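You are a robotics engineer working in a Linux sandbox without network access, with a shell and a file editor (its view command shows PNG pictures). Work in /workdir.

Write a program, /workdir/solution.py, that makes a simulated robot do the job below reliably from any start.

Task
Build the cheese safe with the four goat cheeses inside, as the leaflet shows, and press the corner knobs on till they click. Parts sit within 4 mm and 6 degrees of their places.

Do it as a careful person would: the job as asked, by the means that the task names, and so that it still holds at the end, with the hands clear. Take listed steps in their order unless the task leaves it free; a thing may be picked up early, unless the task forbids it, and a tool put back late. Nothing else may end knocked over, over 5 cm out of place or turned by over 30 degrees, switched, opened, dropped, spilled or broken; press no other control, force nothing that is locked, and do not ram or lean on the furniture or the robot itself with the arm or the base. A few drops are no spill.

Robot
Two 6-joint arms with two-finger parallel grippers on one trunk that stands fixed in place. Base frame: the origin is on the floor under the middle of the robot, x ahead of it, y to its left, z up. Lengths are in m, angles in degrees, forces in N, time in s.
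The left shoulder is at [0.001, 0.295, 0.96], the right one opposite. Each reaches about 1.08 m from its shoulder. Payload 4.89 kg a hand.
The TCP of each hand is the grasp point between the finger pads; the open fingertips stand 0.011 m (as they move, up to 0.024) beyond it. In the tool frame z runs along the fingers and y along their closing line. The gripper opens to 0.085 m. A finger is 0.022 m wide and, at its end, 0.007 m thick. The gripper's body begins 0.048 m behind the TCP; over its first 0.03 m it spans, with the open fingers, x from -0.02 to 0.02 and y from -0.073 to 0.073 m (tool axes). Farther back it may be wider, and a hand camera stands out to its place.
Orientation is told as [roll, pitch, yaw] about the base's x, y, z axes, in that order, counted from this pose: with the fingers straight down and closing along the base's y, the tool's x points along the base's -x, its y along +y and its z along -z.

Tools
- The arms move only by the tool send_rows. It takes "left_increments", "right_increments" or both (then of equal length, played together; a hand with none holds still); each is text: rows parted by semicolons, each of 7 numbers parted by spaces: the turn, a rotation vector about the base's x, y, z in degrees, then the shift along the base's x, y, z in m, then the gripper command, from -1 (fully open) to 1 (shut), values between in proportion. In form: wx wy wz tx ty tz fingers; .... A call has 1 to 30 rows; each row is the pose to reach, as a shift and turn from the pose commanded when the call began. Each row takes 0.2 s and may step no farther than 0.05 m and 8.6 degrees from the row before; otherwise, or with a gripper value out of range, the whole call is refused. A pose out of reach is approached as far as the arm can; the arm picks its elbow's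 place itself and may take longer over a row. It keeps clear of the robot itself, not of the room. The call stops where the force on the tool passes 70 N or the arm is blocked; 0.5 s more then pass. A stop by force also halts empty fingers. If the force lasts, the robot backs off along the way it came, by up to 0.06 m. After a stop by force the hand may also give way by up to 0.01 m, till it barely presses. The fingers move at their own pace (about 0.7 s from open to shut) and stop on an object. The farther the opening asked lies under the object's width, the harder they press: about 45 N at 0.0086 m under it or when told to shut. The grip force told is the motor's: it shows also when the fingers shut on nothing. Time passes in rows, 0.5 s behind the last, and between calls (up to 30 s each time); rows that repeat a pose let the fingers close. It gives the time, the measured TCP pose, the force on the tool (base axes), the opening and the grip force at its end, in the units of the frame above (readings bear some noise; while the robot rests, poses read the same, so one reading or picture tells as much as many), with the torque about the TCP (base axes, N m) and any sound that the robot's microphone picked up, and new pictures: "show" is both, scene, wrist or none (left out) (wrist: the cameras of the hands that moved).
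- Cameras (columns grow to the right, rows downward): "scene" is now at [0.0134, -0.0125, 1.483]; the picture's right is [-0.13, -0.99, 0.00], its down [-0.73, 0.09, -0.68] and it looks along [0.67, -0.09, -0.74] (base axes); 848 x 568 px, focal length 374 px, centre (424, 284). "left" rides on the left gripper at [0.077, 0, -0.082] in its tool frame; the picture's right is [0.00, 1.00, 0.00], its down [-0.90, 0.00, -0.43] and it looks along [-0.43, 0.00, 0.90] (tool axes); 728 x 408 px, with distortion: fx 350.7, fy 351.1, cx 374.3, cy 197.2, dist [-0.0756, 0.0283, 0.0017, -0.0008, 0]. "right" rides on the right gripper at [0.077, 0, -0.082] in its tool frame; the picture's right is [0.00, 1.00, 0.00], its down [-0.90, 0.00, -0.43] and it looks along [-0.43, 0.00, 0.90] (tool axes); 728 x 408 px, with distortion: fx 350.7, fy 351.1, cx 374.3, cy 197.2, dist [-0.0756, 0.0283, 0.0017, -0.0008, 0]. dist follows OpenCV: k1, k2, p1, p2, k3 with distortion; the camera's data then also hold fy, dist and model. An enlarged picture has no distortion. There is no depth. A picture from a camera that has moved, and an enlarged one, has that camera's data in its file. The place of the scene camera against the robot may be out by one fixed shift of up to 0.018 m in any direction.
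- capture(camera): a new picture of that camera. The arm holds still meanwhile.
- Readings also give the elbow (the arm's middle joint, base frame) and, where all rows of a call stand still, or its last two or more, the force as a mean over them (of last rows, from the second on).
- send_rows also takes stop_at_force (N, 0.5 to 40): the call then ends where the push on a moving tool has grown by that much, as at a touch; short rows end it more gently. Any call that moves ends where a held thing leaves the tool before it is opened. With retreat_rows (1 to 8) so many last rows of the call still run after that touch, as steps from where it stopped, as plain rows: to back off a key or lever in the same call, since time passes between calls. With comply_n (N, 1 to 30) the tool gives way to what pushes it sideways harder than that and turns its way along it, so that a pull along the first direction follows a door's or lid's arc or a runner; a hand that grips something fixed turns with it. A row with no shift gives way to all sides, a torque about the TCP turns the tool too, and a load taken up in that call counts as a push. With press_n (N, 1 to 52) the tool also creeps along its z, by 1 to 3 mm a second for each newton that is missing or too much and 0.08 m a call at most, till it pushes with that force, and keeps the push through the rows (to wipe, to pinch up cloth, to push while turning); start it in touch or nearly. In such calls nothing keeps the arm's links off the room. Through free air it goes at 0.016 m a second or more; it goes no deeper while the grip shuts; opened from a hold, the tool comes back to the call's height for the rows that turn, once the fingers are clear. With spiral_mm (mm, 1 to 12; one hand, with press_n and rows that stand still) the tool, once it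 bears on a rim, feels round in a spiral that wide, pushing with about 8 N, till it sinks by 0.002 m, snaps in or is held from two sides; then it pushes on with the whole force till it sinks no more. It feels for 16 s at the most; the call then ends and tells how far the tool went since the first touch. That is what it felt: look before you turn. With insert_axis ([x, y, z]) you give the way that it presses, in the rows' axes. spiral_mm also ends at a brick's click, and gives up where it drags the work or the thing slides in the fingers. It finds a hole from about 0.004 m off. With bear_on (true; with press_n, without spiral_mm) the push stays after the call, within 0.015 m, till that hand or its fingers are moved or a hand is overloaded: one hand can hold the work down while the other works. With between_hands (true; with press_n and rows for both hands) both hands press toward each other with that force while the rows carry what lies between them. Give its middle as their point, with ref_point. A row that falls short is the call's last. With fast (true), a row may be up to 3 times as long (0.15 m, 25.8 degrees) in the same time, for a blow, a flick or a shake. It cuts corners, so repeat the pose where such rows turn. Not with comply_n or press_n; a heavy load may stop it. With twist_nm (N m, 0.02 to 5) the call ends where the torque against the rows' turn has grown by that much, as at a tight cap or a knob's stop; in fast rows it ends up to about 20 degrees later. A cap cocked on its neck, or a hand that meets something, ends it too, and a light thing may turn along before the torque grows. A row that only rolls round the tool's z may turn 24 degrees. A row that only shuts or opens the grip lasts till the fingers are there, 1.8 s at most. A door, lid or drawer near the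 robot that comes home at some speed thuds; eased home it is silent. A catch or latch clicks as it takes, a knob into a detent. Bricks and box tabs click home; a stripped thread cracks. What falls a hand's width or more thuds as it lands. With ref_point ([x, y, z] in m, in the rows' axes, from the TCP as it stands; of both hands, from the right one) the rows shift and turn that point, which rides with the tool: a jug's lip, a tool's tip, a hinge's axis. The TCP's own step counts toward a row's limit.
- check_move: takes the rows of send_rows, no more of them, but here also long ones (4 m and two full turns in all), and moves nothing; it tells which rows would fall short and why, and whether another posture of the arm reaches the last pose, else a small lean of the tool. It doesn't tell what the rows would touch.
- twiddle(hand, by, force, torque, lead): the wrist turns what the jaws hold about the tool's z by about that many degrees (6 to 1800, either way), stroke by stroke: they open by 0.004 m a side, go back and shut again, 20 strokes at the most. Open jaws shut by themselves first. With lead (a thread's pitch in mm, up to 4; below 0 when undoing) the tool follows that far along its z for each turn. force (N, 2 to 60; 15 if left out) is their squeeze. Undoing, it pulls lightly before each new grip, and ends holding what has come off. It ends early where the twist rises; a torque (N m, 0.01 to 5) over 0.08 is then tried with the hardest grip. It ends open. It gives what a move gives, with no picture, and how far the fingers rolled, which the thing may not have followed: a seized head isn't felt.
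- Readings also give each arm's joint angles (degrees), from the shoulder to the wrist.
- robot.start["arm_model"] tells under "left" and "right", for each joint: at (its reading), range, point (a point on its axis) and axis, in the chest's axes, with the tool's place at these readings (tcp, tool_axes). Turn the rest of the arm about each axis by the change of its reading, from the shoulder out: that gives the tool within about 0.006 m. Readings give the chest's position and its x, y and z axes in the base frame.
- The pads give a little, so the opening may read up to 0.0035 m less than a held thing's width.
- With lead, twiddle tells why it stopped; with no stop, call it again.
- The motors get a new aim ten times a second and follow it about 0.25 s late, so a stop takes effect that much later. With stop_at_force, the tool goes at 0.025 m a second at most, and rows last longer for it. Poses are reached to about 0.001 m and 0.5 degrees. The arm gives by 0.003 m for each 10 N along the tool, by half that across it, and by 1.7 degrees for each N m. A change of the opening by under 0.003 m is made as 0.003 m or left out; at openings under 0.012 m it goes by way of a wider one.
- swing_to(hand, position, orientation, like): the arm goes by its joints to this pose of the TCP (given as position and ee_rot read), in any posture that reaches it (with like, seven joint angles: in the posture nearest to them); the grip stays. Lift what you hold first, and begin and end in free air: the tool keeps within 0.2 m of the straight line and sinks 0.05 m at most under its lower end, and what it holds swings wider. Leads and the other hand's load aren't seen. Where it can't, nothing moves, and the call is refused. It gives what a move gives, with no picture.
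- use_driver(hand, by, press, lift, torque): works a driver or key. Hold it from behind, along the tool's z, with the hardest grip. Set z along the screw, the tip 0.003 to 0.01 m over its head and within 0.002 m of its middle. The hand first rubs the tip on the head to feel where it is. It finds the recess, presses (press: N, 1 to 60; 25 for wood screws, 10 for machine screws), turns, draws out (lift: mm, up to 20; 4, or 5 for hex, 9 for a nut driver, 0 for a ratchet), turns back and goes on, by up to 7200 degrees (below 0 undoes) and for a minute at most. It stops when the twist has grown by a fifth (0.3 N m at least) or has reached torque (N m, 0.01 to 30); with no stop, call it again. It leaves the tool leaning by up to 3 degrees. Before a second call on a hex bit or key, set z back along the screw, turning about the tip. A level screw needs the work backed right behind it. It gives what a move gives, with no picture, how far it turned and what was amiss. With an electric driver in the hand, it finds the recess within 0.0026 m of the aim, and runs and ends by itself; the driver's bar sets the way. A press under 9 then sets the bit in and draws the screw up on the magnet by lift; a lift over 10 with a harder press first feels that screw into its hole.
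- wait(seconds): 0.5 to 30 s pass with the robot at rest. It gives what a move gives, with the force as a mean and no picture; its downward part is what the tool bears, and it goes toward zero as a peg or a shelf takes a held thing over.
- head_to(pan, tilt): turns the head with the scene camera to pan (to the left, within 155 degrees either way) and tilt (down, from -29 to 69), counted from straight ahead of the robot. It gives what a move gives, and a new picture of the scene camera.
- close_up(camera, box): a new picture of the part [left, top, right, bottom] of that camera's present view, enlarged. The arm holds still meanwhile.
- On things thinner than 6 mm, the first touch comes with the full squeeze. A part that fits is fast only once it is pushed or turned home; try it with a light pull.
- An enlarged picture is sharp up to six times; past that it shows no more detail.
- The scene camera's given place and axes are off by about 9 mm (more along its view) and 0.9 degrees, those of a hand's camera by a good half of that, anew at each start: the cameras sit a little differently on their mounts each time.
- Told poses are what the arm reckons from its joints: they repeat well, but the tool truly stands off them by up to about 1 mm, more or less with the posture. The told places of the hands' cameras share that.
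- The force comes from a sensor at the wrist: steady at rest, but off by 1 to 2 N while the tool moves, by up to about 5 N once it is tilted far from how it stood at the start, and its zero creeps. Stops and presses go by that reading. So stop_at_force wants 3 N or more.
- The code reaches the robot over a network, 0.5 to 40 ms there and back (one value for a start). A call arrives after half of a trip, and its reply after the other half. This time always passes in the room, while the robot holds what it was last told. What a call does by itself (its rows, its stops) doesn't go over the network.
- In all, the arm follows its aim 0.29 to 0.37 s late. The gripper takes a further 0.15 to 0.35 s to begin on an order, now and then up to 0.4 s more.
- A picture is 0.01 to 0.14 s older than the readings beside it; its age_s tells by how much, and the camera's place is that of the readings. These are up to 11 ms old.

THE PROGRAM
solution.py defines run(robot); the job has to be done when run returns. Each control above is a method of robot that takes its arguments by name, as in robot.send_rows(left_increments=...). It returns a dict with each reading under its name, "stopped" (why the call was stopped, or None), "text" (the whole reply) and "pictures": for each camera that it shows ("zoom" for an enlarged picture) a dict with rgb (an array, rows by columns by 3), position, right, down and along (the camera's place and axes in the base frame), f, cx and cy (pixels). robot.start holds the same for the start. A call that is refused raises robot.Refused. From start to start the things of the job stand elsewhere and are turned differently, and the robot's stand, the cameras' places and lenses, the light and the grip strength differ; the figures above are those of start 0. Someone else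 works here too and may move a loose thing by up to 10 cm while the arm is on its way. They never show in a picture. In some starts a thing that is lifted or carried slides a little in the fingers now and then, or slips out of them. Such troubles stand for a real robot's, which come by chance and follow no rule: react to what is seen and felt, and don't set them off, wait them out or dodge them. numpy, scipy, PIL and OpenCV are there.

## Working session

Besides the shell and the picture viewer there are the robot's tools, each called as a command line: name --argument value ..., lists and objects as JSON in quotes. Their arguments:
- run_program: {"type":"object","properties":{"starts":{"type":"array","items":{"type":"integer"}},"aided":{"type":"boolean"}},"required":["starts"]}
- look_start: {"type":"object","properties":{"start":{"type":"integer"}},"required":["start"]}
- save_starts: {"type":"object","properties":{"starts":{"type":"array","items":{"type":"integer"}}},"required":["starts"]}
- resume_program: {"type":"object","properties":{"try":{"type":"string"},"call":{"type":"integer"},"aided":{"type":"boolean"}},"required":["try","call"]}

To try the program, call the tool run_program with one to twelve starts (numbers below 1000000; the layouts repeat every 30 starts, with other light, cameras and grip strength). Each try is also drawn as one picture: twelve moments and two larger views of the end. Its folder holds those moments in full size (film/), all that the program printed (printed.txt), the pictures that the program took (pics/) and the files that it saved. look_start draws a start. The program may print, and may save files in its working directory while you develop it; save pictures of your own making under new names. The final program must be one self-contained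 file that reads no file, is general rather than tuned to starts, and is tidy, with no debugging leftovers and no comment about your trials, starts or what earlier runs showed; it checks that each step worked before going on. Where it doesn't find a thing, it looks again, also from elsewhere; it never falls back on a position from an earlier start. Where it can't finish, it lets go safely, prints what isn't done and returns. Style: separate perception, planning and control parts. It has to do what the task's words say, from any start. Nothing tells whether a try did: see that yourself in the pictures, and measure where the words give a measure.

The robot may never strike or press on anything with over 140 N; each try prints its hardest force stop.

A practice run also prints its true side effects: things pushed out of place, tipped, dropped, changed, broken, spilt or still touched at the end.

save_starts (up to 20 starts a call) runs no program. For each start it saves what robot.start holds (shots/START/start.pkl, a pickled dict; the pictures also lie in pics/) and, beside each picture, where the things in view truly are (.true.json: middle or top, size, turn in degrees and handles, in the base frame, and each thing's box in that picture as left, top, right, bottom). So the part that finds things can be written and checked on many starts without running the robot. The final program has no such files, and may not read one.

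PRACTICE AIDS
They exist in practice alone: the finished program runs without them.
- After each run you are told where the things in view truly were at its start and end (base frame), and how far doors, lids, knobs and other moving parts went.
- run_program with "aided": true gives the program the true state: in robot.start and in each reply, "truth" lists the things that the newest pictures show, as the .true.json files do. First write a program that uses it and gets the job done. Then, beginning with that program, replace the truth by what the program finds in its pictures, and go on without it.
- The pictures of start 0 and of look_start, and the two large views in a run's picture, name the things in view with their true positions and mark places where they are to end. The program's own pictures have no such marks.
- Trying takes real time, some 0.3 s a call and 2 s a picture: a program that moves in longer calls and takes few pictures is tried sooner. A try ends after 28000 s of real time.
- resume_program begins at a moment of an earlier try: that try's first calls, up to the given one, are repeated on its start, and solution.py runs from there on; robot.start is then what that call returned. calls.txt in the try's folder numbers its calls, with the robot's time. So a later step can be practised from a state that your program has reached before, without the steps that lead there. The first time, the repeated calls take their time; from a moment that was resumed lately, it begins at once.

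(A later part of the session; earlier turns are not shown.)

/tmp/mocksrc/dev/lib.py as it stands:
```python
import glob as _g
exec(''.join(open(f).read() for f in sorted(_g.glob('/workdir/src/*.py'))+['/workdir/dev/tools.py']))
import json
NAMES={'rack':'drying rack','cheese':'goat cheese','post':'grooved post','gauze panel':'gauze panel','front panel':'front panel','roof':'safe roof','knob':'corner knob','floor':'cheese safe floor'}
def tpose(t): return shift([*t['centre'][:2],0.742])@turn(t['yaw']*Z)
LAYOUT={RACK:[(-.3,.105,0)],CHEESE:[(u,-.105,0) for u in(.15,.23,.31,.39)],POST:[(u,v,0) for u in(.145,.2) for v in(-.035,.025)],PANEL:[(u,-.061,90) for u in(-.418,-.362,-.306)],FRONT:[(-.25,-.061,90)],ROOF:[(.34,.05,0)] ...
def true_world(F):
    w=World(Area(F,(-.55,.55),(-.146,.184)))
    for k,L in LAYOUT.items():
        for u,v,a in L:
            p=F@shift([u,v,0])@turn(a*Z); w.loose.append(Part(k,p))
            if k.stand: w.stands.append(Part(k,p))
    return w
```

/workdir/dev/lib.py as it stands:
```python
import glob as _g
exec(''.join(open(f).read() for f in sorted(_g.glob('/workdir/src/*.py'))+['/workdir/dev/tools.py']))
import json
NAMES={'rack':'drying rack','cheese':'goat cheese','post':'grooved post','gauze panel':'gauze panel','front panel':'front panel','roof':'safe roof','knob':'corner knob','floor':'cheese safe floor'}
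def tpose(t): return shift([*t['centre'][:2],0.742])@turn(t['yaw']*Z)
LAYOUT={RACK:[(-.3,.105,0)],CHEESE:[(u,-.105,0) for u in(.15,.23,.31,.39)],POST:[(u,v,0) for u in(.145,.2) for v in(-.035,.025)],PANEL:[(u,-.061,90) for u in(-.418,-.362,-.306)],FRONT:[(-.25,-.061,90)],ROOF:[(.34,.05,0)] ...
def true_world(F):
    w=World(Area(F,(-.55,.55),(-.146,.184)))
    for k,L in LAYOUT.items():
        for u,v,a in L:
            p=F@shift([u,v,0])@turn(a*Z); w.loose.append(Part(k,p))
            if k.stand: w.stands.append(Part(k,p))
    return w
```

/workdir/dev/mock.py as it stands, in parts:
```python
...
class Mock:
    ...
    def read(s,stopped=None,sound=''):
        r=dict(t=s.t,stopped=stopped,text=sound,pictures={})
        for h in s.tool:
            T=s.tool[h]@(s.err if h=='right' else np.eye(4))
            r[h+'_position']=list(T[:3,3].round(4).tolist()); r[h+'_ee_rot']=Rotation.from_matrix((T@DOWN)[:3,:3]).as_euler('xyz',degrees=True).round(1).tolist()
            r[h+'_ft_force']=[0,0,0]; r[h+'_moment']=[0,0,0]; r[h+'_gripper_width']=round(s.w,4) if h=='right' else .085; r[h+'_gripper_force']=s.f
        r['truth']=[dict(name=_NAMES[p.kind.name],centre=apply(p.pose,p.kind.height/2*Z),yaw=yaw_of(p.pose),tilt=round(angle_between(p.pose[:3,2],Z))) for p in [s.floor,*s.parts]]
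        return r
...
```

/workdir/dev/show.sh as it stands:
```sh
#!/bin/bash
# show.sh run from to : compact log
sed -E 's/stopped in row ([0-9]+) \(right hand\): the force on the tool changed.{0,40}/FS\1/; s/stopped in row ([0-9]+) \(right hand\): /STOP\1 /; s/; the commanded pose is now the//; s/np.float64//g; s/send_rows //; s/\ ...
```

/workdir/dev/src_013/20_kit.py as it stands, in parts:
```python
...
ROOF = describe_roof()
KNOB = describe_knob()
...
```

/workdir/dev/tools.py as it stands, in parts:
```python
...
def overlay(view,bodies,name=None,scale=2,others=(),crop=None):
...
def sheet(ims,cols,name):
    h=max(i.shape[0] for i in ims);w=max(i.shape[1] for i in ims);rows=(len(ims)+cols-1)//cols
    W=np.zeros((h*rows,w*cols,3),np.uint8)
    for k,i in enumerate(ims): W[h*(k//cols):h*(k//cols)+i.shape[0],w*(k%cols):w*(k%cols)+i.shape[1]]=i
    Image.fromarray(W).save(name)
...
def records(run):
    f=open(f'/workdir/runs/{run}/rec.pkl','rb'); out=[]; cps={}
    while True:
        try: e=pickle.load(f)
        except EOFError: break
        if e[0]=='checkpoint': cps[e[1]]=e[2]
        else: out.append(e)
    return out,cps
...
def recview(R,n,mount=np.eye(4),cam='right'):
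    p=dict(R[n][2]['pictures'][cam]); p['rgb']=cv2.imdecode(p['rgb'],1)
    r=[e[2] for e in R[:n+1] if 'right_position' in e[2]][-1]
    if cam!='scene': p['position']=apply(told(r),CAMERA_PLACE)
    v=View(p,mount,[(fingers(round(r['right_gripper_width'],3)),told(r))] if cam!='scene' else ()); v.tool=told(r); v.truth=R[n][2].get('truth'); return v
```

View /workdir/runs/013_start343/film.png

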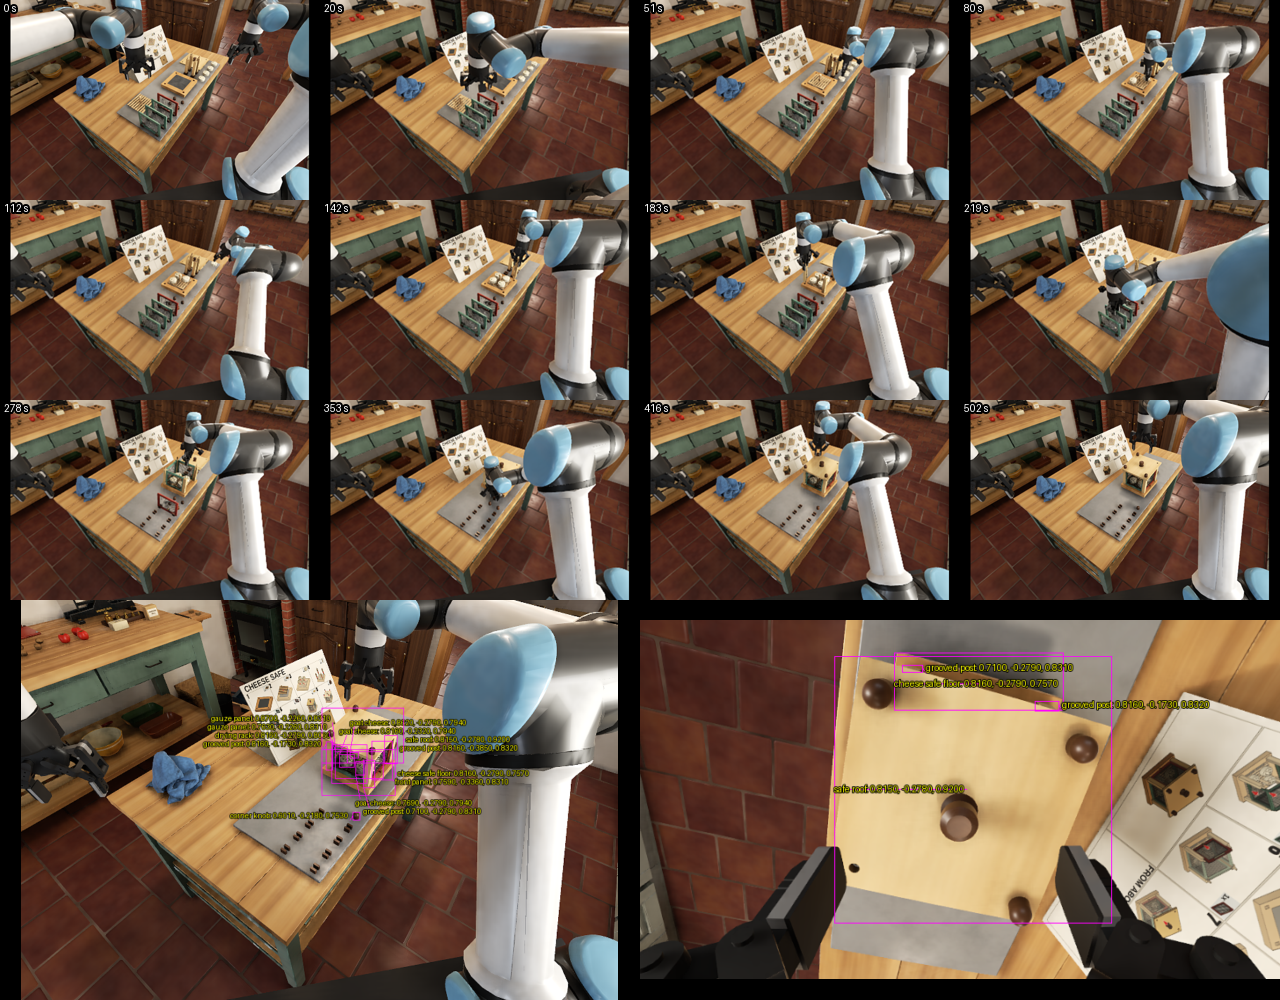

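```bash
cd /workdir && dev/show.sh 013_start343 172 190 200; python - <<'E'
exec(open('/workdir/dev/data.py').read())
R,c=records('013_start343')
st=c[174]; v=recview(R,174,st['mount']); F=st['floor']
overlay(v,[(KNOB.shape,F@s) for s in KNOB.slots]+[(ROOF.shape,F@ROOF.slots[0])],'view/a.png',scale=2)
E
```

```text
   #172 378.2 n2 f12 [0.7086, -0.2788, 0.9289] [0.1, -0.2, -44.9] F [0.7, -0.1, -1.0] w 0.0199 28.6 FS2snap']
  gap knob (0, 0) 0.0005
   #173 380.0 n4  [0.708, -0.2789, 0.9844] [0.1, -0.2, -44.9] F [0.6, -0.6, -0.7] w 0.038 0.1  
 placed knob 0 q 1.00/87 (-0.0 0.1 0.2 mm; 0.0 -0.0 0.0) err(120.0 32.1 158.2; yaw 0.2 tilt 0)
 placed knob 2 q 0.00/60 (0.1 -0.1 0.0 mm; 0.0 0.0 0.0) err(270.0 182.1 158.2; yaw 0.2 tilt 0)
 placed knob 3 q 1.00/105 (-0.3 0.3 0.0 mm; 0.0 -0.0 -0.0) err(120.0 182.1 158.2; yaw 0.2 tilt 0)
== call 174 t 380 cpu 70 built 16
   #175 381.6 n4  [0.654, -0.1685, 1.0433] [-0.3, -9.8, -24.7] F [0.6, 0.0, 0.2] w 0.0848 0.2  
   #177 385.9 n18  [0.7273, -0.2081, 1.0429] [0.1, 0.0, 120.2] F [0.1, 0.3, -0.1] w 0.0853 0.0  
  found knob 0 1.0 51.0 1
  found knob 3 1.0 51.0 1
  found knob 7 0.6957 69.0 1
   #179 389.0 n10  [0.7857, -0.3083, 1.0428] [0.2, 0.0, 44.9] F [0.0, 0.5, 0.2] w 0.0853 0.0  
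   #181 391.3 n8  [0.7406, -0.2759, 1.0433] [0.1, -10.0, -14.9] F [1.4, -0.5, -0.1] w 0.0853 0.1  
  found knob 0 1.0 165.0 3
  job knob 2 0 30 5 118.6515
  option 9.2863 1
  job knob 2 0 60 5 120.1252
   #183 394.9 n5  [0.9145, -0.2774, 0.9823] [-0.3, -5.0, -14.7] F [0.0, -0.3, 0.5] w 0.0384 0.1  
 loose knob q 1.00/87 (0.5 0.3 0.0 mm; 0.0 0.0 0.0) err(269.9 183.1 157.8; yaw 0.0 tilt 0)
   #185 398.6 n2 f4 [0.9194, -0.2791, 0.9273] [-0.3, -4.9, -14.7] F [0.5, -0.3, 0.1] w 0.0384 0.1  
   #186 400.0 n1  [0.9195, -0.2791, 0.9272] [-0.3, -4.9, -14.7] F [0.9, 0.1, 0.1] w 0.0195 28.8  
   #187 401.9 n6  [0.9182, -0.2781, 0.9478] [-0.3, -4.7, -14.7] F [-1.4, 0.4, -4.0] w 0.0195 29.0  ['heard: pop']
 held knob q 1.00/114 vs grip (0.6 0.5 0.1 mm; 0.0 -0.0 -0.0) err(269.8 180.7 179.5; yaw 0.3 tilt 0)
 safe q 0.01/662 err(-0.8 -1.2 0.3; yaw 0.2 tilt 0) part vs seat (-0.2 0.1 20.6 mm; -0.3 -0.0 0.1)
   #189 403.6 n4  [0.9189, -0.2786, 0.9474] [0.2, -4.9, -15.2] F [-0.3, 0.0, -2.2] w 0.0195 28.9  
   #190 405.1 n2 f12 [0.919, -0.2788, 0.9462] [0.3, -5.2, -15.2] F [-0.1, 0.3, 0.3] w 0.0195 28.9 FS2
  gap knob (0, 0) 0.0191
```

View /workdir/view/a.png

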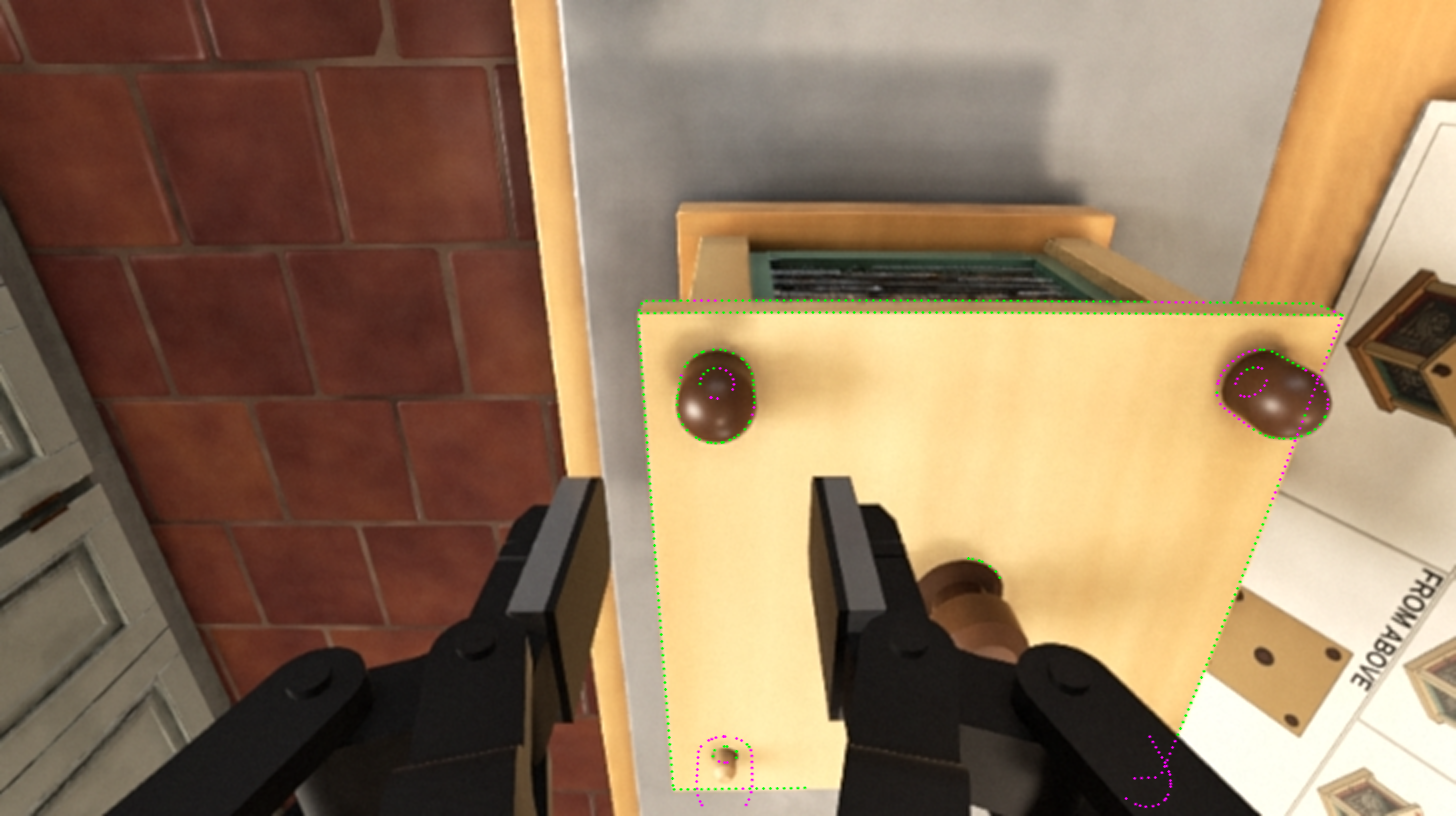

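```bash
cd /workdir && grep -n -E "==|mishap|heard|placed|gap|pressed" runs/013_start335/log.txt | cut -c1-170 | sed -n 22,120p
```

```text
196:== call 65 t 126 cpu 29 built 5
215:  gap post (0, 0) 0.0193
222:  gap post (0, 0) 0.0007
225: placed post 3 q 0.97/390 (0.3 0.0 -0.1 mm; -0.0 -0.0 0.1) err(0.0 0.2 -0.1; yaw -0.2 tilt 0)
226:== call 78 t 152 cpu 33 built 6
245:  gap post (0, 0) 0.0003
248: placed post 0 q 0.97/342 (-0.1 -0.1 -0.2 mm; -0.0 0.1 -0.0) err(0.5 -0.8 -0.2; yaw -0.1 tilt 0)
249: placed post 3 q 0.00/0 (0.0 0.0 0.0 mm; -0.0 -0.0 -0.0) err(-0.0 0.4 0.2; yaw -0.1 tilt 0)
250:== call 87 t 174 cpu 38 built 7
269:  gap post (0, 0) -0.0006
272: placed post 0 q 0.00/0 (0.0 0.0 0.0 mm; -0.0 -0.0 0.0) err(0.7 0.1 0.2; yaw -0.2 tilt 0)
273: placed post 1 q 0.90/444 (-0.0 -0.3 -0.3 mm; -0.1 0.0 0.3) err(0.8 -0.8 -0.2; yaw -0.2 tilt 0)
274: placed post 3 q 0.00/0 (0.0 0.0 0.0 mm; -0.0 0.0 0.0) err(-0.8 0.6 0.3; yaw -0.2 tilt 0)
275:== call 96 t 194 cpu 42 built 8
295:  gap post (0, 0) 0.0006
298: placed post 0 q 0.00/0 (0.0 0.0 0.0 mm; 0.0 0.0 0.0) err(-0.2 0.3 0.2; yaw -0.3 tilt 0)
299: placed post 1 q 0.00/0 (0.0 0.0 0.0 mm; 0.0 0.0 -0.0) err(0.8 0.1 0.4; yaw -0.3 tilt 0)
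300: placed post 2 q 0.88/546 (0.1 -0.4 -0.3 mm; -0.0 -0.1 0.1) err(-0.8 -0.9 0.4; yaw -0.3 tilt 0)
301: placed post 3 q 0.95/1057 (-1.3 -2.0 -1.3 mm; -0.0 0.1 0.6) err(-1.1 0.0 0.2; yaw -0.3 tilt 0)
302:== call 106 t 220 cpu 46 built 9
321:  gap gauze panel (0, 0) 0.0002
324: placed gauze panel 1 q 0.80/1025 (-0.4 0.1 -0.2 mm; -0.2 0.1 -0.2) err(0.2 -1.0 -0.6; yaw 179.8 tilt 0)
325:== call 115 t 245 cpu 50 built 10
344:  gap gauze panel (0, 0) 0.0005
347: placed gauze panel 1 q 0.87/783 (-0.7 0.5 1.0 mm; -0.2 0.2 -0.3) err(0.5 -1.1 -0.5; yaw 179.7 tilt 0)
348: placed gauze panel 2 q 0.85/1254 (0.4 0.1 0.8 mm; 0.1 -0.0 -0.1) err(-0.1 0.4 -0.5; yaw 179.7 tilt 0)
349:== call 124 t 268 cpu 52 built 11
365:  gap gauze panel (0, 0) 0.0041
367:  pressed gauze panel 0.0041
373:  gap gauze panel (0, 0) 0.004
375:  pressed gauze panel 0.004
381:  gap gauze panel (0, 0) 0.0038
383:  pressed gauze panel 0.0038
389:  gap gauze panel (0, 0) 0.0034
391:  pressed gauze panel 0.0033
395:  gap gauze panel (0, 0) 0.0029
397:  mishap the gauze panel doesn't go in
400: placed gauze panel 1 q 0.86/915 (0.1 0.2 0.9 mm; -0.0 0.1 -0.1) err(-0.2 -0.8 -0.9; yaw 179.8 tilt 0)
401: placed gauze panel 2 q 0.89/756 (0.2 0.2 0.6 mm; 0.0 0.1 -0.2) err(-0.5 0.5 -0.7; yaw 179.8 tilt 0)
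402:== call 150 t 343 cpu 54 built 11
418:  gap gauze panel (0, 0) 0.0006
421: placed gauze panel 0 q 0.82/1252 (0.0 -0.3 0.8 mm; -0.2 -0.0 0.1) err(-0.0 0.4 -0.8; yaw -0.3 tilt 0)
422: placed gauze panel 1 q 0.90/598 (1.0 -0.4 0.2 mm; 0.0 -0.0 0.2) err(-0.1 -0.5 -0.8; yaw 179.7 tilt 0)
423: placed gauze panel 2 q 0.97/1457 (-0.2 0.1 1.3 mm; -0.4 0.4 -0.3) err(-0.2 0.3 -0.9; yaw 179.7 tilt 0)
424:== call 159 t 366 cpu 56 built 12
442:  gap front panel (0, 0) 0.0004
445: placed front panel 0 q 0.72/1208 (-0.2 -0.1 0.3 mm; -0.2 -0.0 -0.7) err(0.5 5.4 -0.5; yaw -0.2 tilt 0)
446:== call 168 t 390 cpu 59 built 13
463:  gap roof (0, 0) 0.0014
466: placed roof 0 q 0.99/1332 (-0.1 -0.1 0.4 mm; 0.1 0.0 0.0) err(0.6 -0.3 -0.2; yaw -0.0 tilt 0)
467:== call 178 t 412 cpu 62 built 14
485:   #185 430.4 send_rows n2 {'stop_at_force': 12} [0.8116, -0.1571, 0.9274] [0.2, -5.1, -59.2] F [-0.6, -1.0, 0.6] M [0.02, -0.14, 0.02] w 0.0195 43.1 stopped in row 2
486:  gap knob (0, 0) 0.0001
489: placed knob 3 q 1.00/93 (0.0 -0.1 0.1 mm; -0.0 -0.0 0.0) err(121.2 183.8 158.0; yaw -0.3 tilt 0)
490:== call 187 t 432 cpu 66 built 15
508:   #194 449.3 send_rows n2 {'stop_at_force': 12} [0.9185, -0.2624, 0.928] [-0.1, -5.2, -29.1] F [-0.5, -1.2, 0.1] M [0.1, -0.17, 0.02] w 0.0195 42.8 stopped in row 2 
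509:  gap knob (0, 0) -0.0001
512: placed knob 2 q 1.00/144 (-0.2 -0.4 -0.2 mm; 0.0 -0.0 0.0) err(272.1 184.5 157.7; yaw -0.3 tilt 0)
513: placed knob 3 q 0.00/0 (0.0 0.0 0.0 mm; -0.0 -0.0 -0.0) err(122.1 184.5 157.7; yaw -0.3 tilt 0)
514:== call 196 t 451 cpu 69 built 16
528:   #201 465.1 send_rows n14  [0.7466, -0.2893, 0.9493] [-0.1, 0.3, -29.2] F [-1.0, -0.7, 1.1] M [0.08, -0.16, 0.01] w 0.0 30.8 stopped in row 11 (right hand): the hel
531:  mishap the knob has slipped out of the fingers
534: placed knob 0 q 0.11/114 (-0.1 0.8 0.0 mm; -0.0 -0.0 -0.0) err(121.5 34.1 158.1; yaw -0.2 tilt 0)
535: placed knob 1 q 0.22/111 (0.3 -1.3 -0.0 mm; 0.0 -0.0 0.0) err(271.5 34.1 158.1; yaw -0.2 tilt 0)
536: placed knob 2 q 1.00/93 (0.2 0.6 -0.1 mm; 0.0 -0.0 -0.0) err(271.5 184.1 158.1; yaw -0.2 tilt 0)
537: placed knob 3 q 1.00/60 (-0.8 1.0 0.2 mm; -0.0 -0.0 -0.0) err(121.5 184.1 158.1; yaw -0.2 tilt 0)
538:== call 205 t 469 cpu 73 built 16
582:   #228 508.5 send_rows n2 {'stop_at_force': 12} [0.7079, -0.2658, 0.9266] [0.0, 0.1, 60.8] F [-0.8, -0.4, 0.2] M [0.09, -0.13, 0.0] w 0.0195 42.7 stopped in row 2 (r
583:  gap knob (0, 0) 0.0
586: placed knob 0 q 1.00/141 (-0.2 -0.2 0.0 mm; 0.0 -0.0 -0.0) err(0.3 0.9 -0.8; yaw -0.3 tilt 0)
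587: placed knob 2 q 1.00/138 (0.3 1.0 -0.3 mm; 0.0 0.0 -0.0) err(150.3 150.9 -0.8; yaw -0.3 tilt 0)
588: placed knob 3 q 0.92/117 (-0.8 1.0 0.2 mm; -0.0 0.0 -0.0) err(0.3 150.9 -0.8; yaw -0.3 tilt 0)
589:== call 230 t 510 cpu 80 built 17
635:  gap knob (0, 0) 0.0102
642:  gap knob (0, 0) 0.0093
645:  gap knob (1.5, 0) 0.0095
648:  gap knob (-1.5, 0) 0.0087
651:  gap knob (0, 1.5) 0.0095
654:  gap knob (0, -1.5) 0.0093
661:  gap knob (0, 0) 0.0092
664:  gap knob (1.7, 1.7) 0.0095
667:  gap knob (-1.7, -1.7) 0.0077
670:  gap knob (1.7, -1.7) 0.009
673:  gap knob (-1.7, 1.7) 0.0081
676:  gap knob (3, 0) 0.0091
679:  gap knob (-3, 0) 0.0068
685:  gap knob (0, 0) 0.0085
690:  gap knob (0, 0) -0.0007
691:   #285 601.3 send_rows n4  [0.6802, -0.213, 0.8236] [-0.3, -4.7, -43.8] F [-1.1, -0.1, -0.1] M [0.05, -0.1, -0.01] w 0.0383 0.0  ['heard: pop']
692:  mishap the knob doesn't go in
697: placed knob 0 q 0.39/69 (0.4 -0.2 -0.1 mm; 0.0 0.0 -0.0) err(-2.2 2.3 -20.2; yaw -0.8 tilt 7)
698: placed knob 1 q 0.26/69 (0.4 0.3 0.0 mm; -0.0 0.0 -0.0) err(147.8 2.3 -20.2; yaw -0.8 tilt 7)
699: placed knob 2 q 0.91/33 (-1.0 0.3 0.0 mm; 0.0 0.0 -0.0) err(147.8 152.3 -20.2; yaw -0.8 tilt 7)
700: placed knob 3 q 0.37/57 (-1.3 -0.3 0.1 mm; 0.0 -0.0 -0.0) err(-2.2 152.3 -20.2; yaw -0.8 tilt 7)
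701:== call 289 t 607 cpu 91 built 15
739:  mishap a knob isn't to be found
744: placed knob 0 q 0.43/69 (0.8 -0.2 -0.1 mm; 0.0 0.0 0.0) err(-2.0 1.9 -20.1; yaw -0.6 tilt 7)
745: placed knob 1 q 0.09/69 (0.4 -0.0 0.0 mm; 0.0 0.0 0.0) err(148.0 1.9 -20.1; yaw -0.6 tilt 7)
746: placed knob 2 q 0.90/30 (-0.8 -0.2 -0.1 mm; 0.0 0.0 0.0) err(148.0 151.9 -20.1; yaw -0.6 tilt 7)
```

```bash
cd /workdir && dev/show.sh 013_start335 125 133 200;  dev/show.sh 013_start335 146 158 200; dev/show.sh 013_start335 197 256 170 | grep -v -E "  job|option"
```

```text
   #125 271.2 n7  [0.51, -0.0557, 0.9184] [-0.3, 0.0, 46.1] F [-0.2, -0.5, 0.9] w 0.0261 0.1  
 loose gauze panel q 0.90/1452 (-0.4 0.2 0.0 mm; 0.0 0.0 -0.1) err(0.5 0.5 -0.2; yaw -0.3 tilt 0)
   #127 274.2 n2 f4 [0.5101, -0.0564, 0.8656] [-0.1, 0.0, 46.1] F [-0.2, -0.5, 1.2] w 0.0261 0.1  
   #128 275.7 n1  [0.5101, -0.0564, 0.8655] [-0.1, 0.0, 45.6] F [-0.1, -0.2, 1.2] w 0.0069 41.7  
   #129 280.8 n20  [0.8668, -0.317, 1.0443] [0.1, 0.1, 45.6] F [-0.2, 0.1, 1.1] w 0.0069 42.2  
 held gauze panel q 0.93/1208 vs grip (0.1 0.3 0.1 mm; -0.1 0.1 0.0) err(0.7 -0.1 0.7; yaw -0.4 tilt 0)
 safe q 0.95/1287 err(0.5 1.4 -0.2; yaw -0.3 tilt 0) part vs seat (-0.2 0.3 149.3 mm; 0.1 0.2 -0.0)
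   #131 288.1 n5 f8 [0.8674, -0.3172, 0.8991] [0.0, 0.0, 45.6] F [0.3, -0.8, 1.7] w 0.0069 42.5 FS5
  gap gauze panel (0, 0) 0.0041
   #132 289.6 n2 f18 [0.8677, -0.3174, 0.8991] [0.0, 0.0, 45.6] F [-0.5, -0.2, 2.5] w 0.0069 42.0 FS2
  pressed gauze panel 0.0041
   #133 293.5 n16  [0.867, -0.3173, 1.0439] [0.1, 0.1, 45.6] F [-0.2, -0.4, 0.0] w 0.0069 42.4  
 held gauze panel q 0.90/1200 vs grip (-0.0 0.5 -0.4 mm; 0.1 -0.3 0.1) err(0.3 -0.1 3.9; yaw -0.3 tilt 0)
 safe q 0.94/1187 err(0.4 1.6 -0.3; yaw -0.3 tilt 0) part vs seat (-0.5 0.4 148.6 mm; 0.2 -0.0 0.1)
   #146 336.4 n17  [0.5104, -0.0565, 0.8898] [0.0, 0.0, 45.6] F [0.2, -0.3, 0.5] w 0.0069 42.2  
   #147 338.5 n2 f8 [0.5109, -0.0562, 0.8693] [0.0, 0.1, 45.6] F [-0.3, -0.5, 2.7] w 0.0069 42.6 FS2
  gap gauze panel (0, 0) 0.0029
   #148 340.4 n4  [0.5104, -0.0561, 0.9219] [0.0, 0.1, 45.6] F [-0.1, -0.7, 0.5] w 0.0261 0.1  
  mishap the gauze panel doesn't go in
   #149 342.9 n9  [0.7751, -0.2748, 1.0408] [0.1, 0.1, 15.9] F [-0.2, -0.1, 0.7] w 0.0851 0.1  
 placed gauze panel 1 q 0.86/915 (0.1 0.2 0.9 mm; -0.0 0.1 -0.1) err(-0.2 -0.8 -0.9; yaw 179.8 tilt 0)
 placed gauze panel 2 q 0.89/756 (0.2 0.2 0.6 mm; 0.0 0.1 -0.2) err(-0.5 0.5 -0.7; yaw 179.8 tilt 0)
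== call 150 t 343 cpu 54 built 11
  job gauze panel 0 0 0 0 222.2333
  option 79.6365 15
  job gauze panel 0 0 180 0 228.2465
  option 79.6365 15
   #151 346.5 n9  [0.5098, -0.0562, 0.9188] [-0.5, 0.0, 45.4] F [0.0, -0.5, 0.9] w 0.0264 0.1  
 loose gauze panel q 0.94/1449 (0.5 -0.0 0.1 mm; 0.0 0.0 0.0) err(1.0 0.5 -0.1; yaw -0.3 tilt 0)
   #153 349.5 n2 f4 [0.5099, -0.056, 0.866] [-0.4, 0.0, 45.4] F [0.0, -0.2, 0.8] w 0.0264 0.1  
   #154 351.0 n1  [0.51, -0.056, 0.866] [0.0, 0.3, 45.5] F [0.0, -0.5, 1.3] w 0.0069 42.4  
   #155 356.2 n20  [0.8668, -0.3167, 1.0448] [0.2, 0.3, 45.9] F [0.0, -0.4, 1.0] w 0.0069 41.9  
 held gauze panel q 0.94/1198 vs grip (-0.3 -0.1 0.1 mm; -0.2 0.2 0.1) err(1.0 -0.0 -0.2; yaw -0.0 tilt 0)
 safe q 0.94/1189 err(0.2 1.5 -0.4; yaw -0.3 tilt 0) part vs seat (-0.1 0.1 149.6 mm; -0.0 0.2 0.3)
   #157 363.5 n5 f8 [0.8672, -0.3175, 0.8958] [0.2, 0.3, 45.9] F [-0.4, -0.1, 1.8] w 0.0069 42.7 FS5
  gap gauze panel (0, 0) 0.0006
   #158 365.6 n4  [0.8669, -0.3174, 0.9488] [0.2, 0.3, 45.9] F [-0.6, -0.5, 0.7] w 0.0261 0.0  
 placed gauze panel 0 q 0.82/1252 (0.0 -0.3 0.8 mm; -0.2 -0.0 0.1) err(-0.0 0.4 -0.8; yaw -0.3 tilt 0)
 placed gauze panel 1 q 0.90/598 (1.0 -0.4 0.2 mm; 0.0 -0.0 0.2) err(-0.1 -0.5 -0.8; yaw 179.7 tilt 0)
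 placed gauze panel 2 q 0.97/1457 (-0.2 0.1 1.3 mm; -0.4 0.4 -0.3) err(-0.2 0.3 -0.9; yaw 179.7 tilt 0)
== call 159 t 366 cpu 56 built 12
  job front panel 0 0 0 0 181.6608
  option 80.3593 18
  job front panel 0 0 180 0 244.6561
  option 143.9893 35
   #197 457.2 n12  [0.6404, -0.1624, 0.8243] [-0.1, 0.2, -29.2] F [-0.7, 0.1, 1.1] w 0.0383 0.1  
 loose knob q 1.00/141 (0.9 0.0 0.0 mm; 0.0 0.0 0.0) err(1.2 61.1 0.1; yaw -0.3 tilt 0)
   #199 460.2 n2 f4 [0.6401, -0.1634, 0.7698] [-0.1, 0.1, -29.2] F [-0.8, -0.3, 1.0] w 0.0383 0.1  
   #200 461.7 n1  [0.6401, -0.1635, 0.7697] [-0.1, 0.1, -29.2] F [-0.8, -0.4, 1.1] w 0.0195 42.5  
   #201 465.1 n14  [0.7466, -0.2893, 0.9493] [-0.1, 0.3, -29.2] F [-1.0, -0.7, 1.1] w 0.0 30.8 STOP11 the held thing left the tool; the commanded pose is now th ['heard: 
   #203 466.7 n1  [0.7465, -0.2892, 0.9498] [-0.1, 0.2, -29.2] F [-0.3, -0.7, 0.8] w 0.038 0.1  
  mishap the knob has slipped out of the fingers
   #204 468.6 n6  [0.7757, -0.2761, 1.0408] [-0.1, 0.1, 15.8] F [-0.6, -0.7, 0.5] w 0.0851 0.0  
 placed knob 0 q 0.11/114 (-0.1 0.8 0.0 mm; -0.0 -0.0 -0.0) err(121.5 34.1 158.1; yaw -0.2 tilt 0)
 placed knob 1 q 0.22/111 (0.3 -1.3 -0.0 mm; 0.0 -0.0 0.0) err(271.5 34.1 158.1; yaw -0.2 tilt 0)
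 placed knob 2 q 1.00/93 (0.2 0.6 -0.1 mm; 0.0 -0.0 -0.0) err(271.5 184.1 158.1; yaw -0.2 tilt 0)
 placed knob 3 q 1.00/60 (-0.8 1.0 0.2 mm; -0.0 -0.0 -0.0) err(121.5 184.1 158.1; yaw -0.2 tilt 0)
== call 205 t 469 cpu 73 built 16
   #206 470.3 n4  [0.7857, -0.2927, 1.0417] [-0.2, -0.1, 46.0] F [-0.6, -0.2, 0.3] w 0.0851 0.0  
   #208 472.7 n8  [0.7406, -0.261, 1.041] [-0.1, -9.8, -14.3] F [0.1, -1.6, 1.7] w 0.0851 0.1  
   #210 474.8 n4  [0.6531, -0.1545, 1.0408] [0.0, -10.2, -24.2] F [0.2, -0.7, 1.2] w 0.0851 0.0  
   #212 479.2 n18  [0.7257, -0.1938, 1.0409] [0.0, 0.2, 120.9] F [-0.9, -0.2, 0.5] w 0.0851 0.0  
   #214 482.1 n6  [0.9, -0.3875, 1.0411] [0.2, -0.1, 90.9] F [-0.6, 0.1, 1.0] w 0.0851 0.1  
   #216 486.2 n16  [0.8765, -0.3493, 1.042] [0.1, -9.8, -34.3] F [-0.3, -0.6, 1.4] w 0.0851 0.1  
   #218 490.2 n11  [0.5006, -0.0567, 1.0417] [-0.2, -10.3, 0.4] F [-0.1, -1.1, 1.1] w 0.0851 0.0  
   #220 492.6 n8  [0.5715, -0.0824, 1.0412] [0.0, 0.1, 60.9] F [-1.0, -0.3, 0.8] w 0.0851 0.1  
  found knob 6 0.8082 219.0 3
   #222 498.3 n6  [0.5972, -0.2055, 0.8239] [0.0, 0.1, 60.8] F [-0.5, 0.2, 0.6] w 0.038 0.0  
 loose knob q 1.00/141 (0.0 0.3 -0.0 mm; 0.0 0.0 0.0) err(0.0 1.2 -0.1; yaw -0.3 tilt 0)
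   #224 501.3 n2 f4 [0.5975, -0.2055, 0.7686] [0.0, 0.1, 60.8] F [-0.1, -0.3, 0.9] w 0.038 0.0  
   #225 502.8 n1  [0.5985, -0.2054, 0.7688] [0.0, 0.1, 60.8] F [-0.2, -0.3, 1.3] w 0.0195 42.5  
   #226 506.1 n11  [0.7079, -0.2661, 0.9483] [0.0, 0.1, 60.8] F [-0.5, 0.4, 0.9] w 0.0195 42.8  
 held knob q 1.00/117 vs grip (-0.4 0.7 0.1 mm; 0.0 0.0 0.0) err(-0.4 1.8 -0.5; yaw -0.2 tilt 0)
 safe q 0.83/2442 err(-0.0 1.4 0.2; yaw -0.3 tilt 0) part vs seat (0.1 -0.0 21.7 mm; 0.0 -0.0 0.1)
   #228 508.5 n2 f12 [0.7079, -0.2658, 0.9266] [0.0, 0.1, 60.8] F [-0.8, -0.4, 0.2] w 0.0195 42.7 FS2snap']
  gap knob (0, 0) 0.0
   #229 510.4 n4  [0.7082, -0.266, 0.9825] [0.0, 0.1, 60.8] F [-0.6, 0.1, 0.8] w 0.0383 0.1  
 placed knob 0 q 1.00/141 (-0.2 -0.2 0.0 mm; 0.0 -0.0 -0.0) err(0.3 0.9 -0.8; yaw -0.3 tilt 0)
 placed knob 2 q 1.00/138 (0.3 1.0 -0.3 mm; 0.0 0.0 -0.0) err(150.3 150.9 -0.8; yaw -0.3 tilt 0)
 placed knob 3 q 0.92/117 (-0.8 1.0 0.2 mm; -0.0 0.0 -0.0) err(0.3 150.9 -0.8; yaw -0.3 tilt 0)
== call 230 t 510 cpu 80 built 17
   #231 517.2 n17  [0.6771, -0.2087, 0.8249] [0.2, -9.7, -44.4] F [0.0, -0.1, 1.3] w 0.0383 0.1  
 loose knob q 0.52/144 (1.9 -0.9 0.1 mm; 0.0 0.0 0.0) err(-46.9 18.9 -158.9; yaw -0.3 tilt 0)
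   #233 523.0 n24  [0.7258, -0.1932, 1.0416] [-0.1, -0.4, 120.7] F [-0.5, -0.8, 1.2] w 0.0851 0.0  
   #235 527.5 n18  [0.6528, -0.1548, 1.0414] [0.2, -9.9, -24.5] F [-0.1, -0.8, 1.0] w 0.0851 0.1  
  found knob 9 0.8621 87.0 1
  found knob 11 0.7059 51.0 1
   #237 530.6 n9  [0.7855, -0.2934, 1.0412] [0.1, 0.2, 45.8] F [-0.6, -0.2, 0.6] w 0.0851 0.0  
   #239 533.3 n9  [0.5011, -0.0564, 1.0412] [0.0, -10.1, 0.6] F [-0.4, -1.1, 1.3] w 0.0851 0.0  
  found knob 2 0.8333 144.0 2
   #241 538.5 n8  [0.677, -0.2086, 0.8245] [-0.1, -9.9, -44.3] F [-0.1, -0.4, 0.8] w 0.038 0.0  
 loose knob q 0.60/144 (2.1 -1.1 0.1 mm; 0.0 0.0 0.0) err(-46.9 18.8 -159.0; yaw -0.3 tilt 0)
   #243 541.6 n2 f4 [0.6841, -0.2169, 0.7708] [-0.1, -10.1, -44.3] F [-0.5, -0.1, 1.5] w 0.038 0.2  
   #244 543.1 n1  [0.684, -0.2168, 0.7707] [-0.1, -10.2, -44.3] F [-0.4, -0.2, 1.4] w 0.0201 42.5  
   #245 548.7 n18  [0.8126, -0.3676, 0.9504] [-0.1, -10.2, -44.3] F [-0.5, -0.3, 1.2] w 0.0201 43.0  
 held knob q 0.61/132 vs grip (3.7 0.0 1.4 mm; 0.0 -6.0 0.0) err(153.7 1.8 6.1; yaw -0.3 tilt 0)
 safe q 0.96/1137 err(0.8 0.6 0.9; yaw -0.4 tilt 0) part vs seat (3.4 0.6 22.7 mm; -0.0 -6.0 0.1)
   #247 550.7 n4  [0.8112, -0.3678, 0.9516] [0.0, -4.2, -44.3] F [-0.2, -0.1, 0.4] w 0.0201 42.3  
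 held knob q 0.59/132 vs grip (0.3 -0.0 0.1 mm; 0.0 -0.0 0.0) err(150.0 0.7 22.8; yaw -0.3 tilt 0)
 safe q 0.98/1159 err(1.0 0.5 0.8; yaw -0.3 tilt 0) part vs seat (-0.7 -0.6 23.3 mm; 0.1 0.0 0.0)
   #249 553.1 n2 f12 [0.8127, -0.3678, 0.9385] [0.0, -4.2, -44.3] F [-0.8, -0.7, 2.7] w 0.0201 42.7 FS2
  gap knob (0, 0) 0.0102
   #250 554.0 n1  [0.8127, -0.3678, 0.9441] [0.0, -4.3, -44.3] F [-0.5, -0.5, 0.4] w 0.0201 42.7  
   #251 555.1 n2  [0.8117, -0.3687, 0.9493] [0.0, -4.2, -44.3] F [-0.4, -0.5, 0.8] w 0.0201 42.5  
 held knob q 0.59/132 vs grip (0.4 -0.0 0.2 mm; 0.0 -0.0 -0.0) err(151.1 0.3 20.5; yaw -0.3 tilt 0)
 safe q 0.97/1172 err(1.1 0.4 1.1; yaw -0.3 tilt 0) part vs seat (0.3 -0.9 20.6 mm; 0.1 0.0 0.0)
   #253 557.3 n2 f12 [0.8119, -0.3677, 0.938] [0.1, -4.4, -44.3] F [-0.8, -0.6, 2.6] w 0.0201 42.5 FS2
  gap knob (0, 0) 0.0093
   #254 558.2 n1  [0.8123, -0.3676, 0.9438] [-0.2, -4.0, -44.2] F [-0.5, -0.8, 0.6] w 0.0201 42.9  
   #255 559.8 n2 f12 [0.8134, -0.3689, 0.9382] [-0.1, -4.2, -44.3] F [-0.8, -0.5, 2.0] w 0.0201 43.0 FS2
  gap knob (1.5, 0) 0.0095
   #256 560.7 n1  [0.8135, -0.3689, 0.9437] [0.0, -4.3, -44.3] F [0.0, -0.6, 0.4] w 0.0201 42.9  
```

View /workdir/runs/013_start335/film.png

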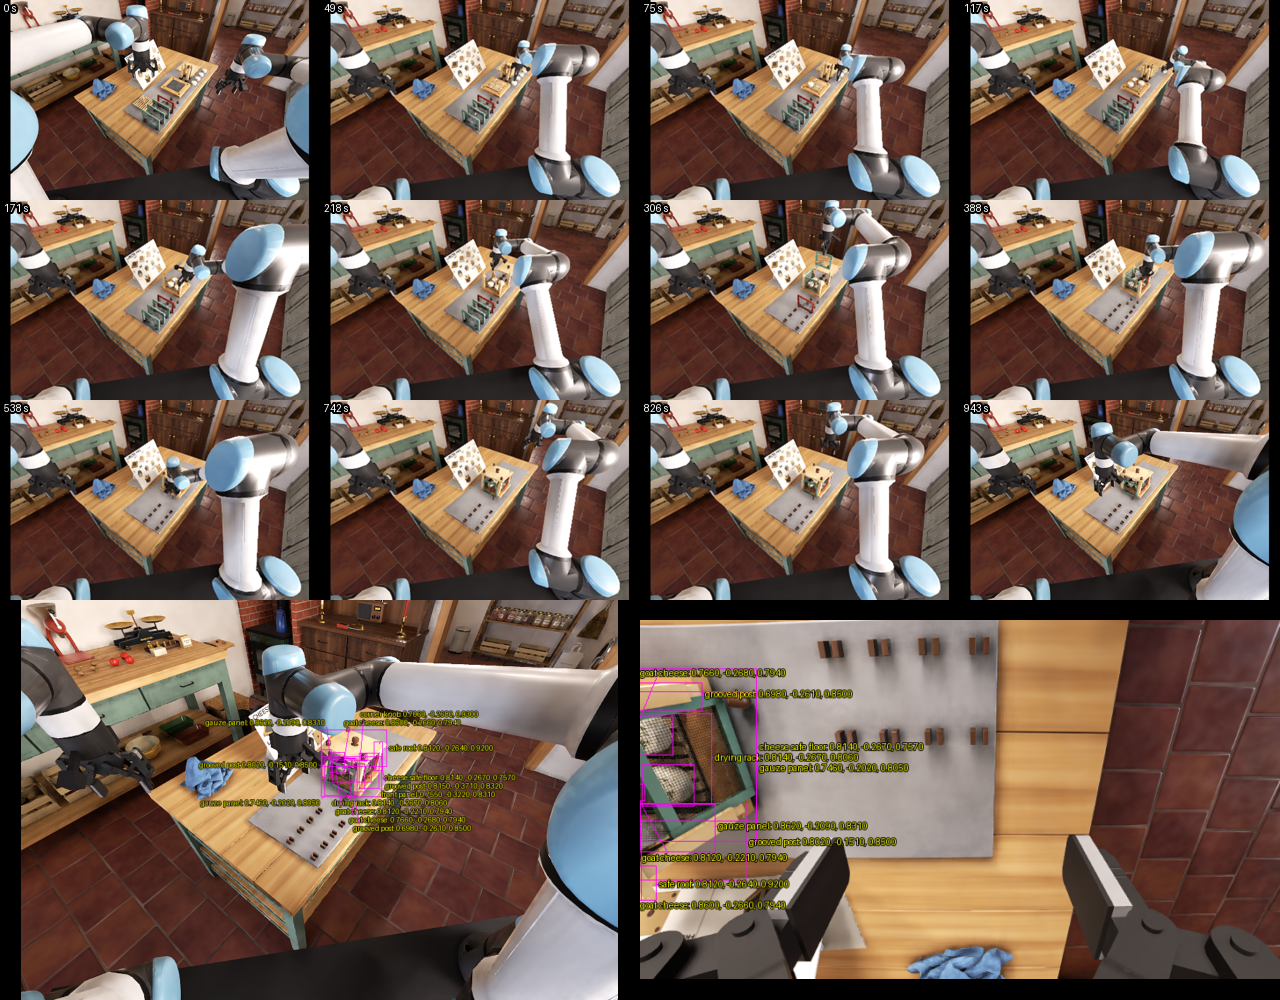

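```bash
cd /workdir && dev/show.sh 013_start342 100 112 200 | grep -v -E "  job|option"; dev/show.sh 013_start334 30 62 200 | grep -v -E "  job|option" | grep -A14 -B3 "held thing"; python - <<'E'
exec(open('/workdir/dev/data.py').read())
R,c=records('013_start342')
idx=[i for i,e in enumerate(R) if e[0]=='capture' and 104<i<135]
print(idx)
ims=[recview(R,i).rgb.astype(np.uint8) for i in idx[:9]]
sheet(ims,3,'view/a.png')
for t in R[idx[5]][2]['truth']:
    if 'panel' in t['name']: print(t)
E
```

```text
   #100 206.3 n4  [0.8154, -0.1567, 0.9186] [0.5, 0.0, 45.3] F [0.0, -0.2, -0.5] w 0.02 22.9  
 held post q 0.92/866 vs grip (0.0 0.0 -0.1 mm; 0.1 0.0 0.1) err(-0.3 -0.4 0.5; yaw -0.4 tilt 1)
 safe q 1.00/839 err(-0.6 -0.1 0.0; yaw 0.3 tilt 0) part vs seat (-0.0 -0.2 31.0 mm; -0.2 0.0 0.3)
   #102 208.9 n2 f8 [0.816, -0.1566, 0.8879] [0.3, -0.2, 44.8] F [0.9, 0.2, 0.7] w 0.02 22.3 FS2
  gap post (0, 0) 0.0003
   #103 211.2 n5  [0.815, -0.1568, 0.9706] [0.3, -0.2, 44.8] F [0.3, -0.3, -0.4] w 0.0364 0.1  
 placed post 0 q 0.00/0 (0.0 0.0 0.0 mm; 0.0 0.0 0.0) err(-0.4 -0.6 0.7; yaw 0.2 tilt 0)
 placed post 1 q 0.00/0 (0.0 0.0 0.0 mm; 0.0 -0.0 0.0) err(-0.0 0.3 0.8; yaw 0.2 tilt 0)
 placed post 3 q 0.91/525 (-0.3 -0.1 -0.2 mm; -0.0 -0.0 -0.0) err(-0.2 -0.3 0.2; yaw 0.2 tilt 0)
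== call 104 t 211 cpu 58 built 8
   #105 217.0 n6  [0.8997, -0.383, 0.9584] [0.1, 5.3, 45.5] F [0.3, -0.4, -0.2] w 0.0364 0.1  
  found post 1 0.791 402.0 1
 loose post q 0.79/402 (0.0 0.2 -0.1 mm; 0.0 0.0 -0.3) err(-0.2 0.5 0.9; yaw 0.3 tilt 0)
   #107 222.1 n3 f4 [0.8947, -0.3885, 0.8757] [-0.2, 5.0, 45.4] F [0.2, -0.5, 0.1] w 0.0364 0.0  
   #108 223.5 n1  [0.8955, -0.3884, 0.8759] [-0.2, 5.0, 45.4] F [0.3, -0.4, 0.3] w 0.02 23.2  
   #109 231.1 n30  [0.921, -0.2666, 0.9197] [0.8, 4.7, -127.4] F [0.0, -0.2, -0.4] w 0.02 22.8  
   #110 232.2 n2  [0.9203, -0.2634, 0.9175] [0.2, 5.0, -134.8] F [0.1, -0.2, -0.3] w 0.02 23.5  
 held post q 0.83/501 vs grip (-0.3 -0.3 -0.6 mm; -0.7 0.1 -0.1) err(-0.1 1.2 -0.1; yaw 0.1 tilt 0)
 safe q 0.92/1868 err(-0.7 -0.9 -0.1; yaw 0.3 tilt 0) part vs seat (-0.8 -0.9 30.6 mm; -0.9 0.2 -0.1)
   #112 235.3 n2 f8 [0.9212, -0.2625, 0.8871] [0.2, 4.4, -134.8] F [0.2, -0.2, 1.2] w 0.02 22.4 FS2
  gap post (0, 0) 0.0002
   #42 76.8 n2 f4 [0.9195, -0.5167, 0.7672] [-0.2, -0.1, 60.4] F [0.5, -0.6, -0.6] w 0.062 0.1  
   #43 78.1 n1  [0.9195, -0.5167, 0.7673] [-0.2, -0.1, 59.9] F [0.4, -0.7, -0.1] w 0.0491 4.2  
   #44 79.0 n1  [0.9194, -0.5167, 0.7673] [-0.2, -0.1, 59.9] F [0.3, -0.6, 0.1] w 0.0491 4.0  
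   #45 81.7 n11  [0.798, -0.3996, 0.835] [-0.5, -0.1, 65.4] F [-0.4, -0.6, -1.0] w 0.048 0.1 STOP8 the held thing left the tool 
   #47 83.0 n1  [0.798, -0.3995, 0.835] [-0.3, -0.1, 65.4] F [-0.3, -0.7, -0.9] w 0.062 0.1  
  mishap the cheese has slipped out of the fingers
   #48 85.6 n9  [0.7914, -0.2902, 1.0415] [-0.3, -0.1, 15.0] F [-0.3, -0.2, -0.8] w 0.0846 0.1  
 placed cheese 0 q 0.26/174 (0.3 1.8 0.1 mm; -0.0 0.0 -0.0) err(0.3 -66.7 0.0; yaw 1.0 tilt 0)
 placed cheese 1 q 0.30/168 (-1.3 2.0 -0.0 mm; -0.0 -0.0 -0.0) err(66.3 -66.7 0.0; yaw 1.0 tilt 0)
 placed cheese 2 q 0.38/126 (-2.2 0.1 -0.2 mm; -0.0 -0.0 0.0) err(66.3 -0.7 0.0; yaw 1.0 tilt 0)
 placed cheese 3 q 0.91/162 (0.2 0.1 -0.2 mm; 0.0 0.0 0.0) err(0.3 -0.7 0.0; yaw 1.0 tilt 0)
== call 49 t 86 cpu 23 built 2
   #50 87.2 n4  [0.8018, -0.3085, 1.042] [-0.2, -0.1, 45.1] F [-0.3, -0.5, -0.3] w 0.0846 0.0  
   #52 89.6 n8  [0.757, -0.2757, 1.0411] [-0.3, -10.1, -14.9] F [-0.1, -1.4, -0.7] w 0.0846 0.1  
  found cheese 0 0.8218 303.0 2
   #54 94.5 n10  [0.895, -0.4919, 0.8198] [0.1, 0.0, 60.3] F [0.1, -0.9, -0.8] w 0.062 0.0  
 loose cheese q 0.94/348 (0.2 0.5 -0.3 mm; 0.0 0.0 0.0) err(-0.0 0.3 -0.5; yaw -4.0 tilt 0)
   #56 97.4 n2 f4 [0.8953, -0.4919, 0.7665] [0.0, 0.0, 60.2] F [0.6, -0.5, -0.2] w 0.062 0.0  
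[106, 111, 114, 116, 120, 123, 125, 127, 129, 131, 133]
{'name': 'gauze panel', 'centre': [0.475, -0.013, 0.801], 'size': [0.139, 0.007, 0.117], 'yaw': 45.0, 'tilt': 0, 'foot_top_z': [0.742, 0.859]}
{'name': 'gauze panel', 'centre': [0.515, -0.052, 0.801], 'size': [0.139, 0.007, 0.117], 'yaw': 45.0, 'tilt': 0, 'foot_top_z': [0.742, 0.859]}
{'name': 'gauze panel', 'centre': [0.578, -0.126, 0.799], 'size': [0.139, 0.007, 0.117], 'yaw': 45.0, 'tilt': 16, 'foot_top_z': [0.742, 0.857]}
{'name': 'front panel', 'centre': [0.601, -0.137, 0.8], 'size': [0.139, 0.017, 0.117], 'yaw': 45.0, 'tilt': 4, 'foot_top_z': [0.741, 0.86]}
```

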